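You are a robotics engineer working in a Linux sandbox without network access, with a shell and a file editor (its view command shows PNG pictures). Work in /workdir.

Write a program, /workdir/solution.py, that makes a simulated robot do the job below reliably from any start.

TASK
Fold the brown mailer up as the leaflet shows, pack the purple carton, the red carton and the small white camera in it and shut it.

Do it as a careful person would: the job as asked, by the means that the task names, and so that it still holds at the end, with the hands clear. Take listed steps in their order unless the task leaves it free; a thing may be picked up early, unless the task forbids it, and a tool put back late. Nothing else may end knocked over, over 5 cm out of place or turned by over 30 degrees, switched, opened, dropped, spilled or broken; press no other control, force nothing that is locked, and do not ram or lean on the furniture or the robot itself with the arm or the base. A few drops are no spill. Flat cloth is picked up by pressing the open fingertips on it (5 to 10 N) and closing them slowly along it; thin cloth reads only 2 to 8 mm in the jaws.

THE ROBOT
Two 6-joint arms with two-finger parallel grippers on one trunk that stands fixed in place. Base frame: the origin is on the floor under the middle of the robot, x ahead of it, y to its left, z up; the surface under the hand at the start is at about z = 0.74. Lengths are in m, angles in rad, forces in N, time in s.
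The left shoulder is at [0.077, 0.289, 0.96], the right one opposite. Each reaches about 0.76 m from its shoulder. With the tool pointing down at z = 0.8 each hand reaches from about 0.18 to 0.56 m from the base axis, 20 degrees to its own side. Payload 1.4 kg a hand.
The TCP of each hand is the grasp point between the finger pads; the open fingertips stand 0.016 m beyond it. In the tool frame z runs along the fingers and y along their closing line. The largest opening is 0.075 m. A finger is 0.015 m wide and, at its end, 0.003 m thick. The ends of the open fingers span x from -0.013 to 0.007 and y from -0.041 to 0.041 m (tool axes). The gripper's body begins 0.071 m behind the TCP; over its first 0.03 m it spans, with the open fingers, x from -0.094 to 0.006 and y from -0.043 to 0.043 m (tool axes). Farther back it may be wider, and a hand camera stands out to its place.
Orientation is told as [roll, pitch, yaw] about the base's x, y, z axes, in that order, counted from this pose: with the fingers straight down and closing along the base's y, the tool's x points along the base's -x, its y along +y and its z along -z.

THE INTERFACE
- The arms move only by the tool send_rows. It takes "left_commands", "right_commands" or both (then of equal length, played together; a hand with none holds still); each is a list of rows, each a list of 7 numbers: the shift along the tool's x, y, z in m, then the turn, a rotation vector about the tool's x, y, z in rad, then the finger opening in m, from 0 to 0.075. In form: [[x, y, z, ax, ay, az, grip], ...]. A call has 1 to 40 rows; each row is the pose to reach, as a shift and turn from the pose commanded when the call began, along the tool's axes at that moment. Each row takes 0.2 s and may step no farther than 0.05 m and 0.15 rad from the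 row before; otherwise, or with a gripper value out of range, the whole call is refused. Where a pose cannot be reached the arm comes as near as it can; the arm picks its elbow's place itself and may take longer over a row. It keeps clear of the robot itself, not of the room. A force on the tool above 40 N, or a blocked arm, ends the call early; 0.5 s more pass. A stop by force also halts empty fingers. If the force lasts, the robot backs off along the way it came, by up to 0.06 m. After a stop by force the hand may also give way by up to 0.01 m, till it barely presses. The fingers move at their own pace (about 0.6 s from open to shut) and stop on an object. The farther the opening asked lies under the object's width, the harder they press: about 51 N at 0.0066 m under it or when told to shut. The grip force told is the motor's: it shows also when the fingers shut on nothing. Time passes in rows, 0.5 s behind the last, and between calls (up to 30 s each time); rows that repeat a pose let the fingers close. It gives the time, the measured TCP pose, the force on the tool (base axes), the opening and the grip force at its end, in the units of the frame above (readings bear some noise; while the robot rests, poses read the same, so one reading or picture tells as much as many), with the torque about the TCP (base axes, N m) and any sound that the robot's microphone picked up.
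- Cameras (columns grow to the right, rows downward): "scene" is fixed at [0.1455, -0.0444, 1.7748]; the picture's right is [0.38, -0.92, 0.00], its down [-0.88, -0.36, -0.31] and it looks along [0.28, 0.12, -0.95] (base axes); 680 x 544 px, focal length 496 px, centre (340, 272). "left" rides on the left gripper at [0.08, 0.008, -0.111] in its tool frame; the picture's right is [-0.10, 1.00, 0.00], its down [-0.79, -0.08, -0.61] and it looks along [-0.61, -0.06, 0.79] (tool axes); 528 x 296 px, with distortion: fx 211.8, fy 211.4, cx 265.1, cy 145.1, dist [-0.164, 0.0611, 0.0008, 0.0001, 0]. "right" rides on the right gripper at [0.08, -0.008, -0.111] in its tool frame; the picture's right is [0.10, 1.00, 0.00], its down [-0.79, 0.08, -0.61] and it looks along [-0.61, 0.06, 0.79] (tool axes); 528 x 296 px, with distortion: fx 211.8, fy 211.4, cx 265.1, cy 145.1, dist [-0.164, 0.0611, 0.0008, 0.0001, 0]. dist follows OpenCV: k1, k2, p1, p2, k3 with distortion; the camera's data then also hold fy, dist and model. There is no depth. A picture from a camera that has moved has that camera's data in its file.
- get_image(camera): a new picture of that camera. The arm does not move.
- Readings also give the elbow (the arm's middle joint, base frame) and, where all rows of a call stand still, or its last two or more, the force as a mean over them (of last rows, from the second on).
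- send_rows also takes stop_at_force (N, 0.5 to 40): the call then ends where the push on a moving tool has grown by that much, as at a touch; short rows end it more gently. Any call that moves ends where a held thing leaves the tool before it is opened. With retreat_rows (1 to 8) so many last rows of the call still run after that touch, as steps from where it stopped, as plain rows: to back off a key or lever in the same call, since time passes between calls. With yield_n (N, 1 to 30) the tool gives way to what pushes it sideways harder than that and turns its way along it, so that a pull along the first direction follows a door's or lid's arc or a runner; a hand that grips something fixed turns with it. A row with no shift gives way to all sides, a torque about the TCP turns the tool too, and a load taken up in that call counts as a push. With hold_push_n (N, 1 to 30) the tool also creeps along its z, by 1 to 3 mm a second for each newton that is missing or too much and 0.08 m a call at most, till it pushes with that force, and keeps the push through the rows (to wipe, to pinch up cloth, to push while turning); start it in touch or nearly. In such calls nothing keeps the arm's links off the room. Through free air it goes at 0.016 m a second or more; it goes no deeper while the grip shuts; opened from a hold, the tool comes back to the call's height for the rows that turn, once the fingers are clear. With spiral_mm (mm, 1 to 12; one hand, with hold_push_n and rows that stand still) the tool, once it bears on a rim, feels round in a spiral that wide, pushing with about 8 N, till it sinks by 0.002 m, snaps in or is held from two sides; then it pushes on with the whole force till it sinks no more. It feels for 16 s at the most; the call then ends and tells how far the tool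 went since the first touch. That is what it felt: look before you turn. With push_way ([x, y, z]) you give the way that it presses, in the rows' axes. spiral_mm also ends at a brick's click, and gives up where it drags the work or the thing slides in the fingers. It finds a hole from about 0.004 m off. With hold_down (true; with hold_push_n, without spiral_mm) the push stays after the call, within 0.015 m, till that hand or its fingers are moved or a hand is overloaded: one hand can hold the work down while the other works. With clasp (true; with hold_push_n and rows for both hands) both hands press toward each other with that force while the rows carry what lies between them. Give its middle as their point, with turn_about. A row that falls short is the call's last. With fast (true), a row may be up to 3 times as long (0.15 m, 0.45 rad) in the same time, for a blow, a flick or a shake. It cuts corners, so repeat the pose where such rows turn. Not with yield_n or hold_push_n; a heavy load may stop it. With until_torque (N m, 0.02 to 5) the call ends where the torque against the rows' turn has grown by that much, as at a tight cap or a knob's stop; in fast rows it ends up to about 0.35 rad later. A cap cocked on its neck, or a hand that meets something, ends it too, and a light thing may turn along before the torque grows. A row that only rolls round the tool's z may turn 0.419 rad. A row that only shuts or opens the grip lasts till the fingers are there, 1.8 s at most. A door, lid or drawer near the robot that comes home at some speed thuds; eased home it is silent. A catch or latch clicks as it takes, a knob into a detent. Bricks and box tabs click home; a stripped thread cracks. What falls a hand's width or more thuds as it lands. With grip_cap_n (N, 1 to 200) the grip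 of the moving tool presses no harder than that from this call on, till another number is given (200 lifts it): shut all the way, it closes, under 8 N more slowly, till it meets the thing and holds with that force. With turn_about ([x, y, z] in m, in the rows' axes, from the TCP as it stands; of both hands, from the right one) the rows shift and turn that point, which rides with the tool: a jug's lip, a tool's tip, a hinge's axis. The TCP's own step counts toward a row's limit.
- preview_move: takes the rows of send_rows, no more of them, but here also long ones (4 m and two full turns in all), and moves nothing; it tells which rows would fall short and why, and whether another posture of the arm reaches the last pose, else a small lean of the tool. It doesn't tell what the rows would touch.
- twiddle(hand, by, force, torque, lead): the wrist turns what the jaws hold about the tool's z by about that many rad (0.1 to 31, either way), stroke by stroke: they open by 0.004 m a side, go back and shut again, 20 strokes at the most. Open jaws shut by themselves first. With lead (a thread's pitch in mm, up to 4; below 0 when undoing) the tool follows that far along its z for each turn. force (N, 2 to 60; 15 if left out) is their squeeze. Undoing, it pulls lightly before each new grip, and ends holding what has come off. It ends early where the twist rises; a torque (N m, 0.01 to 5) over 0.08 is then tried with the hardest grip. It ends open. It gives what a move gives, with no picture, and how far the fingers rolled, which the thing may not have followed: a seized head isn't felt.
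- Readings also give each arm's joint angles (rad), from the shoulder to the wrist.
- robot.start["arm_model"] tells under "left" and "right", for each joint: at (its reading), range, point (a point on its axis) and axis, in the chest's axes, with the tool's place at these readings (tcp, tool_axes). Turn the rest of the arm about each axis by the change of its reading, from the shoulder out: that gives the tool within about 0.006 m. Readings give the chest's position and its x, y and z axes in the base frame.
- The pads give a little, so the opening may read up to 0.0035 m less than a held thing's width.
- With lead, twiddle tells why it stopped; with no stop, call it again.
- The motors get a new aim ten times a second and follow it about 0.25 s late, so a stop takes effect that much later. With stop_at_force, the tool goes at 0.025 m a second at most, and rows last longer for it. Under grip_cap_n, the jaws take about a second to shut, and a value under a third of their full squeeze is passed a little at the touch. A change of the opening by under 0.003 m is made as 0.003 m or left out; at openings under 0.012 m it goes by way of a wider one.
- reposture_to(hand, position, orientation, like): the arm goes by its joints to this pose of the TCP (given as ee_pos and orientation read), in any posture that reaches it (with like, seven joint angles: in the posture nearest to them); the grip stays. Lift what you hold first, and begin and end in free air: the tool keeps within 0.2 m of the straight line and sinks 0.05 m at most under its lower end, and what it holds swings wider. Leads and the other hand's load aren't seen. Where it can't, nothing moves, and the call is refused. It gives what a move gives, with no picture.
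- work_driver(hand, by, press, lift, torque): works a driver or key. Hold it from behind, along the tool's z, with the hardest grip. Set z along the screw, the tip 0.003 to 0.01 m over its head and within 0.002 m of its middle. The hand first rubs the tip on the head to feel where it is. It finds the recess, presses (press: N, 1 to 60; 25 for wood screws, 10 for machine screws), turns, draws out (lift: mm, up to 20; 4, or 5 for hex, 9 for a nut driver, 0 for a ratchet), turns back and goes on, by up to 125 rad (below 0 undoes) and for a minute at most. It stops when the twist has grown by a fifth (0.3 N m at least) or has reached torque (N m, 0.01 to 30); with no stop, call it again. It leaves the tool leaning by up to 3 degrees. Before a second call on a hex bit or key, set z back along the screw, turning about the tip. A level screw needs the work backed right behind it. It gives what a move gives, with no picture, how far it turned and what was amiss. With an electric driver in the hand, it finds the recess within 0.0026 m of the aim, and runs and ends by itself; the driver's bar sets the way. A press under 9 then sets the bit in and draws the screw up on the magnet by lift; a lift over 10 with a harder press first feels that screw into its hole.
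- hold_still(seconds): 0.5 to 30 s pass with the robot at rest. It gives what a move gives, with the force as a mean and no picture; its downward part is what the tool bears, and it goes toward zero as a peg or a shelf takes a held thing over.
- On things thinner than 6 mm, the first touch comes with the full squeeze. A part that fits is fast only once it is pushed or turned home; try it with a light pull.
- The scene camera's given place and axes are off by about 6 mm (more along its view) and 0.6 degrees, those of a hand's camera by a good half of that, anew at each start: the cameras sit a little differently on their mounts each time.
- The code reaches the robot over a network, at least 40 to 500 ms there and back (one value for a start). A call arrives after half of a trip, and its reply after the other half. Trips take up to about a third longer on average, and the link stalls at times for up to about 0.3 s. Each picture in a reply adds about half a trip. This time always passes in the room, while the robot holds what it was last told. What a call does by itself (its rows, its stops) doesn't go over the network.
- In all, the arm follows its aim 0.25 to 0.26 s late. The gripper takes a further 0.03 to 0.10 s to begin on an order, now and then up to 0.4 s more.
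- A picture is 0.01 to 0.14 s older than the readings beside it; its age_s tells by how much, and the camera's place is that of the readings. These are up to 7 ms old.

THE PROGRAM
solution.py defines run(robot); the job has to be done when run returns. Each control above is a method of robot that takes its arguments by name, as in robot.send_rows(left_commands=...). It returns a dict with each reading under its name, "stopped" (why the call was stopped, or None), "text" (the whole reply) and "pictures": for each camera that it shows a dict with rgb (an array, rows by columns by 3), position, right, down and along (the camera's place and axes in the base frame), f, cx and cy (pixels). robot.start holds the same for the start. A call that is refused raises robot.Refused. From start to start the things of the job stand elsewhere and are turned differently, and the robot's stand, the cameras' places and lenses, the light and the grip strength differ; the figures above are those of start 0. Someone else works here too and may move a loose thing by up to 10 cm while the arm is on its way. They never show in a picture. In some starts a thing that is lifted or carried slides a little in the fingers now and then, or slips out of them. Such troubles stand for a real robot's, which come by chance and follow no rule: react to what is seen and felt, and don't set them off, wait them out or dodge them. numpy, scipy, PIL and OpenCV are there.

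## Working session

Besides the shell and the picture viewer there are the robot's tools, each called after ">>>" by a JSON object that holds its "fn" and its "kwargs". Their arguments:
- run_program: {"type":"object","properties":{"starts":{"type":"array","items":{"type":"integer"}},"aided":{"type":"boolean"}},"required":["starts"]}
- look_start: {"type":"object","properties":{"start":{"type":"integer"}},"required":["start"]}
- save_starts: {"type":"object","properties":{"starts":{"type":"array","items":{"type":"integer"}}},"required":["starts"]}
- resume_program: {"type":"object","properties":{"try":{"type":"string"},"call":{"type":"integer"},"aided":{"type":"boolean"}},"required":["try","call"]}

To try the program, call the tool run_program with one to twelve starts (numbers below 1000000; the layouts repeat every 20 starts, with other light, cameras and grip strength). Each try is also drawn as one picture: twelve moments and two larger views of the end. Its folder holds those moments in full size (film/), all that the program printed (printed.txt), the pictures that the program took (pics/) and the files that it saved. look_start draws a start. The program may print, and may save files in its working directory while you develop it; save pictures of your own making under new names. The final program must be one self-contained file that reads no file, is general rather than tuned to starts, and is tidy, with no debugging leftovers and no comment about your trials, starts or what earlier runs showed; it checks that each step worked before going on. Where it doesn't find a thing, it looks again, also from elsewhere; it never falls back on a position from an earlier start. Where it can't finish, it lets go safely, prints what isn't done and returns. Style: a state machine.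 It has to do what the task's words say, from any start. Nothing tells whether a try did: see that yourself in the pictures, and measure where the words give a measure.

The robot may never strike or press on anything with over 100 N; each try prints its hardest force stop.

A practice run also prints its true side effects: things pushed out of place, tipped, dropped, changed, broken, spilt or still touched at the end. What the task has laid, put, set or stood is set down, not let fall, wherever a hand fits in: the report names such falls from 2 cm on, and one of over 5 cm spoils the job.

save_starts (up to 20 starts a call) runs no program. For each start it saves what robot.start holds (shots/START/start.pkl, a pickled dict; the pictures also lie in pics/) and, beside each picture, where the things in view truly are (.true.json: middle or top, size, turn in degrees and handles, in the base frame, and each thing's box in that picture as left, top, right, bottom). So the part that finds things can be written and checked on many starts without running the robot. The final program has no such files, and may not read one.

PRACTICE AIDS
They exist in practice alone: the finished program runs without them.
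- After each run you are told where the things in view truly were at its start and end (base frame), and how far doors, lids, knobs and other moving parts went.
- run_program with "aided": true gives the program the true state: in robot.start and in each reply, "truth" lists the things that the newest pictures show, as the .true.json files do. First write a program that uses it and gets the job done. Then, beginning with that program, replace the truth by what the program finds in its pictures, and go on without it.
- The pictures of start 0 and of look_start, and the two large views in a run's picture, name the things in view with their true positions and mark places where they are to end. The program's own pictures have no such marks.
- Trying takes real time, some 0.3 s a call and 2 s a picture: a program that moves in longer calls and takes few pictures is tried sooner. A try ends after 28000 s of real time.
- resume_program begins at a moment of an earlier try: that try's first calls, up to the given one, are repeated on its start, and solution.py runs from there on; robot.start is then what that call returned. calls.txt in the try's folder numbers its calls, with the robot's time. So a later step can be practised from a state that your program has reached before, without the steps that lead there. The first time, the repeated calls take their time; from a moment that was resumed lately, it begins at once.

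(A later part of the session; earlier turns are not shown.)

```bash
cd /workdir; cat src/f_steps.py
```

```text
# ---------------------------------------------------------------- folding

GRIP, LIGHT = 12, 5
PRESS = 22      # N with which one hand holds the mailer down
AHEAD, OUT, UP = np.eye(3)


def resistance(angle, length):
    """Torque in N mm that folds a crease of this length, in mm, to an angle."""
    return 1.4 * length * min(angle + 10, 0.44 * angle + 24) * DEG


def on_panel(name, point, **angles):
    """Where a point of the flat blank is once it is folded, in mm."""
    frames = panel_frames(np.eye(4), {key.replace("_", " "): angle for key, angle in angles.items()})
    return carry(frames[name], np.array([*point, CARD / 2]) * MM) / MM


class Flap:
    """A flap that lies on the table, told for the left side; crease is the point of it next to the working finger."""

    def __init__(self, crease, outward, reach, length, aside):
        self.crease, self.outward = np.array([*crease, 0.0]), outward
        self.reach, self.length, self.aside = reach, length, aside
        self.finger = 1 if outward[1] else -1

    def along(self, angle):
        return self.outward * np.cos(angle * DEG) + UP * np.sin(angle * DEG)

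    def onward(self, angle):
        return self.along(angle + 90)

    def spot(self, angle, radius, crease=None):
        """A point on the flap's outer face."""
        crease = self.crease + UP * CARD / 2 if crease is None else crease
        return crease + self.along(angle) * radius - self.onward(angle) * CARD / 2

    def tilt(self, lead, share=0):
        """The tool's angles with a pad facing the flap; lead tilts the fingertip towards the crease."""
        aside = np.interp(share, (0, 1), self.aside)
        return (aside, lead, 0) if self.finger > 0 else (lead, aside, -90)

    def contact(self, angle, radius, force, crease=None):
        """Way point that bears on the flap: the pad under its edge at first, later the fingertip on its face."""
        share = min(1, angle / 100)
        lead = 10 + 18 * share
        under = self.spot(angle, self.reach, crease) - UP * min(16, 0.013 * self.reach * angle)
        tip = under + np.clip((angle - 45) / 40, 0, 1) * (self.spot(angle, radius, crease) - under)
        slope = min(90 - angle, lead + 22)
        push = self.along(180 - slope) * force / np.sin((slope + angle) * DEG)
        return Way(tip + 2 * UP, self.tilt(lead, min(1, 1.5 * share)), 60 - 38 * share, self.finger, push)


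FRONT_WALL = Flap((-61.5, 55), -AHEAD, 70.5, 200, (12, 30))
BACK_EAR = Flap((90, 99.7), OUT, 56.3, 66, (20, 20))
INNER_WALL = Flap((-10, 181.5), OUT, 68.5, 116, (12, 22))

# The inner fingertip's way while it rolls a side: u, v, z, ahead, lead, opening, inward and downward push.
# It starts close to the top crease, which would otherwise stay straight.
ROLL = np.array([
    (-10, 215, 75, 22, 33, 0, 0.5, -0.5), (-10, 193, 101, 22, 33, 0, 1, -0.3), (-10, 159, 113, 22, 36, 0, 1.3, 0),
    (-10, 125, 106, 22, 38, 12, 1.4, 0), (-10, 103, 91.5, 22, 38, 24, 2, 0.5), (-10, 96.4, 88.6, 22, 38, 24, 5, 4),
    (-10, 91, 85, 22, 38, 24, 6, 6), (-10, 86, 78.5, 22, 38, 24, 5, 9), (-8, 57, 77, 22, 16, 50, 2, 4),
    (-4, 57, 60, 25, 14, 50, 1.5, 4), (2, 60, 44, 29, 10, 46, 1.5, 2), (12, 72, 32, 35, 5, 33, 1.5, 0.5), (24, 89.8, 27, 42, 1, 15, 1.5, 0)])


class Folder(Cell):
    def pin(self, hand, u, v, angles):
        """Hold the mailer's bottom down with the closed fingers."""
        self.go({hand: [((u, v + 40, 120), angles), ((u, v, 60), angles), ((u, v, 14), angles)]})
        self.press(hand, Way((u, v, 4), angles))

    def hover(self, hand, u=20, v=130, opening=0):
        return {hand: [((u, v, 130), (10, 15, 0), opening)]}

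    def press(self, hand, way):
        self.go({hand: [way]}, 0.06)
        self.hold(hand, way._replace(push=-PRESS * UP))

    def hold(self, hand, way):
        self.pinned, self.pinned_at = (hand, way), self.box
        self.go({hand: [way]}, 0.06)

    def unpin(self, *then):
        hand, hold = self.pinned
        eased = hold._replace(push=(0, 0, 0))
        self.go({hand: [eased, eased.up(25), *then]}, frame=self.pinned_at)

    def work(self, hand, points, speed, brace=0.55, **options):
        """Move one hand while the other, which holds the mailer, pushes back."""
        holder, hold = self.pinned
        counter = [hold._replace(push=np.add(hold.push, brace * np.multiply(Way(*point).push, (-1, 1, 0)))) for point in points]
        return self.go({hand: points, holder: counter}, speed, {hand: self.box, holder: self.pinned_at}, **options)

    def where(self, hand, finger=0):
        """Where a fingertip is on the mailer, told for the left side in mm."""
        return carry(inverse(self.box) @ hand.pose, [0, hand.sign * finger * hand.width / 2, 0.016]) / MM * [1, hand.sign, 1]

    def slide(self, target):
        """Draw the mailer over the table to a pose, with the fingertips of both hands."""
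        start, u = self.box, np.clip(350 - (self.box[0, 3] + target[0, 3]) / 2 / MM, -45, 50)
        touch = Way((u, 62, 4), (0, 28, 0), push=-7 * UP)
        self.go({hand: [touch._replace(push=(0, 0, 0)).up(height) for height in (70, 10)] for hand in self.both})
        self.go({hand: [touch._replace(push=(0, 0, 0)), touch] for hand in self.both}, 0.06)

        def fingertips():
            return np.array([carry(hand.pose, [0, 0, 0.016]) for hand in self.both])

        held = carry(inverse(start), fingertips())
        for _ in range(3):
            misses = carry(target, held) - fingertips()
            if np.linalg.norm(misses[:, :2], axis=1).max() < 0.005:
                break
            drags = [3.2 * miss / max(np.linalg.norm(miss), 0.008) @ target[:3, :3] * (1, hand.sign, 0) for hand, miss in zip(self.both, misses)]
            for frame in (self.box, target):
                self.go({hand: [touch._replace(push=touch.push + drag)] for hand, drag in zip(self.both, drags)}, 0.08, frame)
            (left, right), (from_left, from_right) = fingertips(), held
            yaw = np.arctan2(*(left - right)[1::-1]) - np.arctan2(*(from_left - from_right)[1::-1])
            self.box = on_table(*((left + right) / 2 - rot_z(yaw) @ held.mean(axis=0))[:2], yaw)
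        eased = [Way(self.where(hand), touch.angles) for hand in self.both]
        self.go({hand: [way._replace(push=touch.push), way, way.up(60)] for hand, way in zip(self.both, eased)}, 0.12)

    def abut(self, hand, flap, span, force):
        """Slide a pad over the table up to a flat flap's edge."""
        edge = flap.spot(0, flap.reach) + 2.5 * UP
        landing = Way(edge + 9 * flap.outward, flap.tilt(7), span, flap.finger)
        self.go({hand: [landing.up(40), landing.up(10)]})
        self.work(hand, [landing, landing._replace(push=-3 * UP)], 0.06)
        abutting = landing._replace(tip=edge, push=-3 * UP - force * flap.outward)
        self.work(hand, [abutting], 0.03)
        self.trace(hand, ['edge'], abutting, 0)
        return landing, abutting

    def flick(self, hand, flap):
        """Raise a small flat flap by the friction of a pad on its edge."""
        landing, abutting = self.abut(hand, flap, 50, 5)
        lifted = abutting._replace(tip=flap.spot(34, flap.reach) + 2 * UP, push=-4 * flap.along(24))
        self.work(hand, [lifted], 0.2)
        self.trace(hand, ['lifted'], lifted, 0)
        self.go({hand: [landing.up(36)]})

    def prise(self, hand, flap):
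        """Raise a flat flap: one finger stands at its crease, the other grips its edge and is rocked up."""
        span, shut = 75, 50
        pivot = flap.spot(0, flap.reach + 7 - span) + (CARD + 1.5) * UP

        def rocked(lead, press=0, grip=None):
            return Way(pivot, flap.tilt(lead), span if grip is None else span - 6, -flap.finger, -press * UP, grip)

        outside = Way(flap.spot(0, flap.reach + 7) + 2 * UP, flap.tilt(7), span, flap.finger)
        self.go({hand: [outside.up(40), outside.up(10)]})
        self.go({hand: [outside, outside._replace(push=-12 * UP)]}, 0.06)
        table = self.where(hand, flap.finger)[2]
        self.go({hand: [outside.up(4), rocked(-3).up(3), rocked(-3), rocked(-3, 18)]}, 0.06)
        touch = (self.where(hand, -flap.finger)[2] - table) / span / DEG + 0.4
        held = 0
        for _ in range(4):
            self.go({hand: [rocked(touch, 18)]}, 0.03)
            self.go({hand: [rocked(touch, 18)._replace(grip=shut)] + [rocked(touch - 1, 18)._replace(grip=shut)]}, grip_cap_n=12)
            width = hand.width / MM
            print('touch %.1f' % touch, self.tip(hand, flap.finger), self.tip(hand, -flap.finger), width, self.news())
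            if width < shut + 3:
                touch += 1.2
                self.go({hand: [rocked(-6)._replace(grip=shut).up(3), rocked(-6).up(5), rocked(-3), rocked(-3, 18)]})
                continue
            rock = -22 - 7 * held
            self.go({hand: [rocked(rock, 18, shut)]})
            held += hand.width / MM > shut + 3
            print('  rocked', self.tip(hand, flap.finger), self.tip(hand, -flap.finger), hand.width, self.news())
            free = [rocked(rock, 0, shut).up(1), rocked(rock).up(5), rocked(-8).up(6)]
            if held == 2:
                break
            pivot = pivot - flap.outward * np.clip(flap.reach - 1.5 - width, -3, 6)
            self.go({hand: free + [rocked(-4).up(3)]})
            self.go({hand: [rocked(-3), rocked(-3, 18)]}, 0.06)
        self.go({hand: [rocked(-29, 0, shut).up(1), rocked(-29).up(6), rocked(-20).up(16), rocked(0).up(45)]})
        return held > 0

    def get_under(self, hand, flap):
        outside = Way(flap.spot(0, flap.reach + 9), flap.tilt(9), 60, flap.finger)
        self.go({hand: [outside.up(45), outside.up(12)]})
        self.go({hand: [outside.up(2)]}, 0.04)

    def drive(self, hand, way, steps, speed=0.08, **options):
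        """Follow way(step, extra force), which gives a way point and its direction; the extra force makes up for lag."""
        extra = 0
        for first in range(0, len(steps), 2):
            points, directions = zip(*(way(step, extra) for step in steps[first:first + 2]))
            self.work(hand, points, speed, **options)
            lag = (points[-1].tip - self.where(hand, points[-1].finger)) @ directions[-1]
            extra = np.clip(extra + 0.15 * np.clip(lag, -10, 15), -2, 5)
            self.trace(hand, steps[first:first + 2], points[-1], extra)
        return lag

    def turn_over(self, hand, flap, last, force):
        """Fold a raised flap over to an angle, from which it springs back to about a right angle."""
        radius = flap.reach - 14

        def way(angle, extra):
            return flap.contact(angle, radius, resistance(angle, flap.length) / (radius + 4) + extra), flap.onward(angle)

        self.get_under(hand, flap)
        self.drive(hand, way, np.linspace(12, last, round(last / 28) * 2))
        self.work(hand, [flap.contact(last, radius, force)], 0.08, rest=12)
        self.note("over*")
        clear = flap.contact(70, radius, 0)
        self.work(hand, [flap.contact(angle, radius, 0) for angle in np.linspace(last, 70, 5)[1:]]
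                  + [clear._replace(tip=clear.tip + 8 * flap.outward + 40 * UP)], 0.14)

    def fold_front_ear(self, hand, wall=81):
        """Pinch a front ear from above and turn it right round, so that it springs back to about a right angle."""

        def hold(angle, opening, wall):
            return Way(on_panel("left front ear", (-110, 139), front=wall, left_front_ear=angle), (6, 0, min(64, 90 - angle)), opening)

        self.go({hand: [hold(0, 36, wall).up(60), hold(0, 36, wall)]})
        self.work(hand, [hold(20, 0, wall + 3)], 0.05, grip_cap_n=20, rest=1)
        self.trace(hand, ['grip'], hold(20, 0, wall + 3), 0)
        self.work(hand, [hold(angle, 0, 85) for angle in (*range(40, 161, 20), 168)], 0.2, rest=10)
        self.note("ear*")
        self.work(hand, [hold(angle, 0, 85) for angle in (130, 100)] + [hold(88, 24, 85), hold(88, 24, 85).up(55)], 0.2)

    def raise_back_wall(self, hand):
        """Pull the back wall up by its ear, and stay there to hold it. The ear ends turned out, clear of the front one."""

        def hold(angle, extra=0.0, opening=0):
            splay = np.interp(angle, (50, 88), (0, 15))
            point = on_panel("left back ear", (114, 143), back=angle, left_back_ear=90 - splay)
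            onward = np.cross(point - (61.5, point[1], CARD / 2), OUT)
            force = (resistance(angle, 200) + 100) / np.linalg.norm(onward) * (angle > 0) + extra
            slip = np.clip(angle - 45, 0, 50) / 50 * np.array([4, 0, -8])      # the ear pivots above the fingertips
            ahead = np.interp(angle, (0, 90), (10, 34))
            angles = (ahead * np.cos(splay * DEG), ahead * np.sin(splay * DEG), -splay)
            return Way(point + slip, angles, opening, 0, force * unit(onward)), unit(onward)

        self.go({hand: [hold(0, 0, 36)[0].up(70), hold(0, 0, 36)[0].up(2)]})
        self.work(hand, [hold(0)[0].up(2)], 0.1, grip_cap_n=GRIP, rest=1)
        self.trace(hand, ['gripped'], hold(0)[0], 0)
        self.drive(hand, hold, (8, 20, 35, 50, 65, 78, 88, 96))
        held = hold(96)[0]._replace(push=(1, 0, -12))
        self.work(hand, [held], 0.1, 0, rest=3)
        self.trace(hand, ['pressed'], held, 0)
        self.go({hand: [held]}, grip_cap_n=200, rest=1)
        return held

    def clamp_ears(self, hand):
        """Pinch both ears of one side at once and draw them down, which sets the front wall upright.

        Jaws that stand askew kink the front ear, so that a light grip takes hold of that one.
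        """

        def at(u, z, push=0, opening=0, skew=5):
            return Way((u, 99.7 - (70 - u) * np.tan(skew * DEG), z), (22, 0, skew), opening, 0, (0.3 * push, 0, -push))

        across = at(-4, 28, opening=36)
        self.go({hand: [across.up(90), across.up(12)]})
        self.go({hand: [across]}, 0.06)
        self.work(hand, [at(-4, 28)], 0.1, 0, grip_cap_n=LIGHT, rest=1)
        self.trace(hand, ['across'], across, 0)
        for way in (at(0, 20, 6), at(4, 12, 11), at(4, 9, 13)):
            self.work(hand, [way], 0.05, 0, rest=1)
            self.trace(hand, ['down'], way, 0)
        self.work(hand, [way], 0.05, 0, grip_cap_n=200, rest=1)
        self.trace(hand, ['hard'], way, 0)
        return at(2, 9, skew=3)._replace(push=(1.5, -1.5, -17))

    def leave_ear(self, hand, held):
        """Let go of the back ear, and turn it in again on the way out."""
        here = Way(self.where(hand), held.angles, 16)
        self.go({hand: [here, here._replace(tip=(24, 108, 54))]}, 0.1)
        self.go({hand: [((26, 82, 52), (30, 0, 10), 16, 0, (0, -1, 0))] * 2 + [((26, 96, 56), (30, 0, 0), 30), ((10, 98, 105), (30, 0, 0), 30)]}, 0.1)

    def lift_side(self, hand):
        """Raise a side flap by its edge till it stays up, and come round to its outer face."""
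        flap = INNER_WALL
        u = flap.crease[0]

        def lift(angle, extra):
            outer = np.interp(angle, (10, 25, 50, 105), (0, 6, 16, 60))
            crease = np.array([u, 103.5, CARD / 2]) + 71 * flap.along(outer) + 7 * flap.along(outer + (angle - outer) / 3)
            return flap.contact(angle, 60, 0.5 + angle / 100 + extra, crease), flap.onward(angle)

        self.get_under(hand, flap)
        self.drive(hand, lift, np.linspace(12, 105, 8))
        self.work(hand, [lift(angle, -1)[0] for angle in (80, 55)] + [((u, 245, z), (22, 15, 0), 45, 1) for z in (80, 112)], 0.14, grip_cap_n=200)
        self.work(hand, [((u, 243, 112), (22, 22, 0), opening) for opening in (20, 0)] + [((u, 240, 72), (22, 30, 0), 0)], 0.14)

    def roll_side(self, hand):
        """Roll a raised side flap over the ears: the inner fingertip folds, the outer one backs the outer wall."""

        def way(step, extra=0.0):
            u, v, z, ahead, lead, opening, inward, down = (np.interp(step, range(len(ROLL)), column) for column in ROLL.T)
            push = -inward * OUT - down * UP
            return Way((u, v, z), (ahead, lead, 0), opening, -1, push + extra * unit(push)), unit(push)

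        self.work(hand, [way(step)[0] for step in range(5)], 0.08)
        self.drive(hand, way, np.arange(4.5, len(ROLL) - 0.9, 0.5), 0.05)

    def lock_side(self, hand):
        """Press on a rolled side with the palm and ease its tabs over the slots till they drop in."""

        def pressing(force, opening, lead=0):
            return Way((24, 104.8 - opening / 2, 22), (42, lead, 0), opening, 0, (0, 0, -force), bear=(-62, 0, 55))

        clicks = self.arms.clicks
        for force in (21, 25, 28):
            self.go({hand: [pressing(0, 15, 1), pressing(force, 15, 1)]}, 0.05, rest=4)
            self.trace(hand, ['pressed'], pressing(force, 15), 0)
            self.go({hand: [pressing(force, 12, lead) for lead in (0, -9, 1)]}, 0.011)
            self.trace(hand, ['swept'], pressing(force, 15), 0)
            self.go({hand: [pressing(30, 15, 2)]}, 0.02, rest=12)
            self.trace(hand, ['home'], pressing(force, 15), 0)
            if self.arms.clicks > clicks:
                return pressing(17, 10)._replace(grip=0)
        raise Trouble(f"the tabs of the {hand.side} side do not click in")

    def let_go(self, hand, angles):
        """Open the jaws that hold a wall and draw them out upward."""
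        here = Way(self.where(hand), angles, 26)
        self.go({hand: [here._replace(opening=hand.width / MM, grip=0)]}, 0.1)
        self.go({hand: [here, here._replace(tip=(0, 98, 105), angles=(24, 0, 0))]}, 0.12, grip_cap_n=200)
```

```bash
cd /workdir; cat dev/dbg.py dev/e22.py dev/mk.sh dev/q.sh; cat dev/st.py
```

```text
# ---------------------------------------------------------------- development only
import builtins, pickle, time
np.set_printoptions(precision=4, suppress=True, linewidth=200)
_LOG = open('out.txt', 'w')
def print(*a): builtins.print(*a, file=_LOG, flush=True)
def tool(az, tilt, yaw):
    return rot(np.array([np.sin(az * DEG), -np.cos(az * DEG), 0]) * tilt * DEG) @ rot_z(yaw * DEG) @ DOWN
VIEWS = ((170, 25), (90, 10)); QUIET = False; TRACE = False
RESUME = None
class Counted:
    def __init__(s, robot): s._r = robot; s.n = 0; s.start = robot.start; s.Refused = robot.Refused
    def __getattr__(s, k):
        f = getattr(s._r, k)
        def call(**a): s.n += 1; return f(**a)
        return call
class Dev(Folder):
    def __init__(s, robot):
        s.rep = type(robot).__name__ == 'Rep'; s.tr = {}; s.tbox = None; s.at = None
        if not s.rep: robot = Counted(robot)
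        if RESUME and not s.rep: robot.start = dict(robot.start, **RESUME['start']); robot.n = RESUME['n']
        super().__init__(robot); s.robot = robot
        if RESUME and not s.rep:
            s.at = RESUME['name']; s.__dict__.update(RESUME['cell'])
            for h in s.both: h.__dict__.update(RESUME[h.side]); h.push = np.r_[h.push, 0, 0, 0][:6]
            s.__dict__.setdefault('pinned_at', s.box)
            if isinstance(getattr(s, 'pinned', None), tuple): s.pinned = (s.arms.hands[s.pinned[0]], Way(*(s.pinned[1] if len(s.pinned) == 2 else s.pinned[1:])))
    def ck(s, name):
        if s.rep: return
        plain = lambda v: isinstance(v, (np.ndarray, dict, float, int, str, type(None)))
        st = dict(name=name, n=s.robot.n, start={k: v for k, v in {**s.robot.start, **s.arms.reply}.items() if k not in ('pictures', 'text')}, cell={k: v for k, v in s.__dict__.items() if plain(v) and k not in ('at', 'rep')})
        if getattr(s, 'pinned', None): st['cell']['pinned'] = (s.pinned[0].side, tuple(s.pinned[1]))
        for h in s.both: st[h.side] = {k: v for k, v in h.__dict__.items() if plain(v)}
        pickle.dump(st, open(f'ck_{name}.pkl', 'wb')); print('CK', name, s.robot.n, 't=%.0f' % s.arms.reply['t'])
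    def begin(s):
        if s.rep: s.box = s.robot.base()
        else:
            s.survey(); s.truth('left', 'right'); s.tbox = s.truebox(); s.box0 = s.box
    def truebox(s):
        m = s.tr['brown mailer']; yaw = (m['yaw'] + 90) * DEG
        return on_table(*m['centre'][:2], yaw)
    def refresh(s):
        if s.rep: B = s.robot.base(); s.box = on_table(B[0, 3], B[1, 3], rotvec(B[:3, :3])[2])
        else: s.box = s.box0 @ inverse(s.tbox) @ s.truebox()
    def truth(s, *cams, tag='', views=()):
        if s.rep:
            print(tag, s.robot.report())
            if views: s.robot.snap(*views, tag=tag)
            s.tr = {k: dict(now=v) for k, v in s.robot.angles().items()}; return s.tr
        seen = {}
        for c in cams or ('scene', 'left', 'right'):
            r = s.robot.get_image(camera=c)
            for t in r.get('truth') or []: seen[t['name'].replace('brown mailer ', '')] = t
        sh = lambda n: n.replace('left ', 'l').replace('right ', 'r').replace('front ear', 'FE').replace('back ear', 'BE')
        m = seen.get('brown mailer', {})
        if tag or s.changed(seen): print(tag, '   box', m.get('centre'), m.get('yaw'), m.get('tilt'), ' '.join('%s=%.0f' % (sh(k), t['now']) for k, t in seen.items() if abs(t.get('now', 0) - s.tr.get(k, {}).get('now', 0)) >= 1))
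        s.tr.update(seen); return s.tr
    def note(s, tag):
        if s.rep and QUIET and tag[:4] != 'rest': return
        s.truth(tag=tag, views=VIEWS if '*' in tag else ())
    def go(s, ways, speed=0.2, frame=None, say=False, **opts):
        st = super().go(ways, speed, frame, **opts); r = s.arms.reply; f = s.box if frame is None or isinstance(frame, dict) else frame
        extra = {k: v for k, v in r.items() if not (k.startswith(('left_', 'right_', 'chest', 'left joints', 'right joints')) or k in ('text', 't', 'truth', 'pictures', 'stopped', 'stops so far'))}
        if st or extra: print('   **', (st or '')[:80], extra)
        for h, v in ways.items():
            w = Way(*v[-1]); sg = h.sign
            p = carry(inverse(f) @ h.pose, np.array([0, sg * w[3] * h.width / 2, .016])) * 1000 * [1, sg, 1]
            if say or (np.linalg.norm(p - w[0]) > 12 and not (len(ways) > 1 and h is getattr(s, 'pinned', [0])[0]) and not TRACE): print('  %.0f' % r['t'], h.side[0], 'cmd', np.round(w[0]), 'err', np.round(p - w[0], 1), 'F', np.round(f[:3, :3].T @ h.force * [1, sg, 1], 1), 'w %.1f' % (h.width * 1000))
        return st
    def trace(s, h, steps, w, extra):
        if TRACE: print('   ', steps[-1] if isinstance(steps[-1], str) else round(float(steps[-1]), 1), 'err', np.round(s.where(h, w[3]) - w[0], 1), 'x%.1f w%.1f F%.0f' % (extra, h.width * 1000, h.force[2]), s.news())
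    def dump(s, *names):
        B = inverse(s.truebox())
        for n in names:
            t = s.tr[n]; print('     ', n, np.round(carry(B, t['centre']) * 1000, 1), {k: v for k, v in t.items() if k not in ('name', 'box', 'centre')})
    def changed(s, seen): return any(abs(t.get('now', 0) - s.tr.get(k, {}).get('now', 0)) >= 1 for k, t in seen.items())
    def tip(s, h, finger=0): return np.round(carry(inverse(s.box) @ h.pose, [0, h.sign * finger * h.width / 2, .016]) * 1000 * [1, h.sign, 1], 1)
    def news(s):
        if s.rep: return s.robot.report()
        now = dict(x.split('=') for x in s.live().replace('lid wing', 'W').replace('left', 'l').split(' ') if '=' in x); m = s.tr.get('brown mailer', {}); now['box'] = '%s,%s,%s' % (m['centre'][0], m['centre'][1], m['yaw']) if m else ''
        old = getattr(s, 'old', {}); s.old = {**old, **now}
        return ' '.join(f'{k}={v}' for k, v in now.items() if old.get(k) != v)
    def live(s):
        if s.rep: return s.robot.report()
        sh = lambda n: n.replace('brown mailer ', '').replace('left ', 'l').replace('right ', 'r').replace('front ear', 'FE').replace('back ear', 'BE').replace(' wall', '')
        T = s.arms.reply.get('truth') or []; m = [t for t in T if t['name'] == 'brown mailer']
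        for t in T: s.tr[t['name'].replace('brown mailer ', '')] = t
        return ' '.join('%s=%.0f' % (sh(t['name']), t['now']) for t in T if abs(t.get('now', 0)) >= 1) + ''.join(' box %s %s t%s' % (t['centre'], t['yaw'], t['tilt']) for t in m)
    def mv(s, h, pts, speed=.1, tag='', **o):
        st = Cell.go(s, {h: pts}, speed, **o); w = Way(*pts[-1])
        print(tag, np.round(w[0]), 'err', np.round(s.tip(h, w[3]) - w[0], 1), 'F', h.force * [1, h.sign, 1], 'w%.0f' % (h.width * 1000), s.live(), (st or '')[:90], *[v for k, v in s.arms.reply.items() if 'sound' in k or 'heard' in k]); return st
SETUP=dict(box=(.369,.002,-2)); TRACE=True; VIEWS=((200,35),); FIRST=0; STOP='lock2'; FROM=None
def stages(c):
    h,o=c.both[::-1] if FIRST else c.both
    def start():
        c.begin(); c.go({**c.hover(h),**c.hover(o)}); c.truth('left','right')
    def slide():
        c.slide(on_table(.385,c.box[1,3],0)); b=c.box; c.note('slid'); c.refresh(); print('belief err',gap(c.box,b)[[0,1,5]]*[1000,1000,57.3])
    def be(h):
        c.go({h:[((20,160,120),(15,7,0),50,1),((80,165,90),(20,7,0),50,1)]})
        for i in range(3):
            c.flick(h,BACK_EAR); c.note('set')
            if c.tr[h.side+' back ear']['now']>3: break
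        c.turn_over(h,BACK_EAR,170,3.5); c.note('rest*'); c.refresh()
    def front():
        c.pin(o,0,15,(0,45,0)); c.go({h:[((-110,105,90),(4,16,-90),75,-1)]})
        assert c.prise(h,FRONT_WALL)
        c.note('set'); c.refresh(); c.turn_over(h,FRONT_WALL,138,10); c.note('rest'); c.refresh()
    def fe1():
        c.go({h:[((-80,120,130),(15,15,-50),30),((-70,145,120),(6,0,0),36)]}); c.fold_front_ear(h); c.note('rest*'); c.refresh()
    def fe2():
        c.go(c.hover(h)); c.unpin(((0,40,100),(0,35,0)),*c.hover(o)[o])
        c.pin(h,20,50,(0,22,0)); c.go({o:[((-70,145,120),(6,0,0),36)]}); c.fold_front_ear(o); c.note('rest*'); c.refresh()
    def preset():
        if c.rep and FROM=='preset': c.pin(h,20,50,(0,22,0)); c.go({o:[((60,150,120),(15,10,0),36)]})
        def pre(x):
            c.go({x:[((0,170,120),(12,7,0),75,1),((-10,250,80),(12,7,0),75,1)]}); assert c.prise(x,INNER_WALL); c.note('set'); c.refresh()
        pre(o); c.go(c.hover(o,20,170)); c.unpin(*c.hover(h,0,150)[h]); c.pin(o,20,50,(0,22,0)); pre(h)
        c.go(c.hover(h,0,170)); c.unpin(*c.hover(o,40,150)[o])
    def back():
        c.go({h:[((5,70,110),(10,20,-50)),((5,30,90),(12,25,-90)),((0,20,14),(14,32,-90))]}); c.press(h,Way((0,20,4),(14,32,-90)))
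        c.go({o:[((100,110,110),(10,0,0),36)]}); c.held=tuple(c.raise_back_wall(o))
        c.unpin(((-10,60,90),(14,30,-90)),((-20,115,118),(20,15,-55),40)); c.pinned=o,Way(*c.held); c.pinned_at=c.box; c.note('held*'); c.refresh()
    def clamp():
        c.truth('scene','left','right')
        held=c.pinned[1]; c.hold(h,c.clamp_ears(h)); c.note('clamped*'); c.refresh()
        c.leave_ear(o,held); c.note('free*'); assert c.rep or min(c.tr['front wall']['now'],c.tr['back wall']['now'],c.tr[o.side+' back ear']['now'])>86
    def side(o,h):
        c.refresh()
        c.go({o:[((-10,160,120),(24,7,0),60,1),((-10,250,80),(15,7,0),60,1)]}); c.lift_side(o); c.note('lifted')
        c.roll_side(o); c.note('rolled*')
    def lock1():
        w=c.lock_side(o); c.note('locked'); c.refresh(); a=c.pinned[1].angles; c.hold(o,w); c.let_go(h,a); c.note('free*')
    def lock2():
        c.lock_side(h); c.note('locked'); c.refresh(); c.let_go(h,(42,0,0)); c.let_go(o,(42,0,0)); c.go({**c.hover(h,0,170),**c.hover(o,0,170)}); c.note('free*')
    return dict(start=start,slide=slide,front=front,fe1=fe1,be1=lambda:be(h),fe2=fe2,be2=lambda:be(o),preset=preset,back=back,clamp=clamp,rolledright=lambda:side(o,h),lock1=lock1,side2=lambda:side(h,o),lock2=lock2)
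def run(robot):
    c=Dev(robot); on=not (c.at or FROM)
    if FROM: c.begin()
    for name,f in stages(c).items():
        if name==FROM: on=True
        if on:
            print('--',name)
            try: f()
            except AssertionError: print('FAILED'); return
            c.ck(name)
        if name==c.at: on=True; c.truth('left','right')
        if name==STOP: break
#!/bin/bash
# dev/mk.sh [-r RUNNUMBER CHECKPOINT] EXP...
cd /workdir; R=""
if [ "$1" = -r ]; then R=$(python3 -c "
import pickle,base64,glob,sys,zlib
f=glob.glob('runs/$2_*/ck_$3.pkl')[0]; b=open(f,'rb').read()
print('import base64,zlib; RESUME=pickle.loads(zlib.decompress(base64.b64decode(%r)))'%base64.b64encode(zlib.compress(b)).decode()); print('resume try',f.split('/')[1],'call',pickle.loads(b)['n'],file=sys.stderr)"); shift 3; fi
(cat src/[a-y]_*.py dev/dbg.py; echo "$R"; cat $(for e in "$@"; do echo dev/$e.py; done)) > solution.py; python3 -m py_compile solution.py
#!/bin/bash
# static queries: dev/q.sh <<EOF ... (st.py preloaded)
cd /workdir; (echo "import sys; sys.path.insert(0,'/workdir/dev'); from st import *"; cat) > tmp/q_$$.py; python3 tmp/q_$$.py; rm tmp/q_$$.py
"""Static clearance checks: from st import *;  clear(y, L=(tip,angles,opening,finger,push), R=..., angles={})"""
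import sys; sys.path.insert(0, '/workdir/dev')
from rep import *
import rep as _r
g = _r.load(); stance = g['stance']
CH = {h: Chain(ST['arm_model'][h], np.array([0, 0, .96])) for h in SIDES}
def parts(h, q, w):
    ch = CH[h]; P, A, T = ch.points, ch.axes, ch.tool; L = ch.links(q); tool = L[-1] @ T
    o = {'fore': carry(L[2], cyl((P[2] + P[3]) / 2 + [0, 0, .03], P[3] - P[2], .035, .13)), 'j4': carry(L[3], cyl(P[3], A[3], .032, .035)), 'j5': carry(L[3], cyl(P[4] + unit(P[4] - P[5]) * [1, 1, 0] * .03, A[4], .03, .03))}
    for n, p in BODY.items(): o[n] = carry(tool, p * MM)
    for sg in (1, -1): o['fin' + ('+' if sg * SIDES[h] > 0 else '-')] = carry(tool, (FING[1] * MM + [0, w / 2, 0]) * [1, sg, 1])
    return o
def ik(h, box, st):
    T, w, push = stance(box, SIDES[h], *st); ch = CH[h]
    q = ch.solve(pose([.3, SIDES[h] * .2, .93], DOWN), ch.at); T0 = ch.forward(q); d = gap(T0, T)
    for f in (.34, .67, 1):
        q = ch.solve(T0 @ nudge(d * f), q)
        if q is None: return None
    qc = q + ch.jacobian(q)[1].T @ push / (KP / 1.1)
    return q, qc, w
def room(y, xt):
    yt = y - .39
    return {'shelf': boxpts((-.075, .17), (-.44, .44), (.8, .855)), 'shirts': boxpts((xt - .115, xt + .115), (yt - .095, yt + .095), (.74, .782)), 'bottles': boxpts((xt + .127, xt + .215), (yt - .043, yt + .103), (.74, .824)),
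            'tray': boxpts((xt - .123, xt + .123), (yt + .677, yt + .94), (.74, .775)), 'teal': boxpts((xt - .06, xt + .08), (yt + .72, yt + .9), (.74, .84)), 'leaflet': np.array([[xt + a, yt + b, c] for a, c in ((.28, .74), (.43, .995), (.43, .74)) for b in (.51, .94)])}
def dist(A, B, cut=.06):
    d = max((A.min(0) - B.max(0)).max(), (B.min(0) - A.max(0)).max())
    return d if d > cut else hulldist(A, B)
def clear(y, L=None, R=None, angles=None, x=.369, xt=.303, skip=()):
    """Smallest spare margin in mm (joint margin counts 200 mm/rad over 0.06) and what sets it."""
    box = on_table(x, y, 0); S = {}; res = []
    for h, st in (('left', L), ('right', R)):
        if st is None: continue
        s = ik(h, box, st)
        if s is None: return -99, h + ' no IK'
        q, qc, w = s; m = np.minimum(q - CH[h].range[:, 0], CH[h].range[:, 1] - q); res.append(((m.min() - .06) * 200, f'{h[0]} j{m.argmin() + 1}'))
        S[h] = (parts(h, q, w), parts(h, qc, w)); obs = room(y, xt)
        if angles is not None:
            F = panel_frames(box, {n: angles.get(n, angles.get(n.split(' ', 1)[-1], 0)) for n in PANELS})
            obs.update({n: carry(F[n], [[*p, z] for p in PANELS[n][3] for z in (0, CARD * MM)]) for n in PANELS if n not in skip})
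        for a, A in S[h][0].items():
            if 'fin' not in a: res.append((A[:, 2].min() * 1000 - 750, f'{h[0]}{a}~table'))
            res += [(dist(A, B) * 1000 - (8 if b not in PANELS else 2), f'{h[0]}{a}~{b}') for b, B in obs.items()]
    if len(S) == 2:
        for k in (0, 1):
            res += [(dist(A, B) * 1000 - (25 if {a, b} & {'j4', 'j5', 'fore'} else 10), f'l{a}~r{b}') for a, A in S['left'][k].items() for b, B in S['right'][k].items()]
    m, n = min(res); return round(m), n
def show(tag, ys=(-.055, .04, .135), **k): print(tag, *['%4d %-16s' % clear(y, **k) for y in ys])
```

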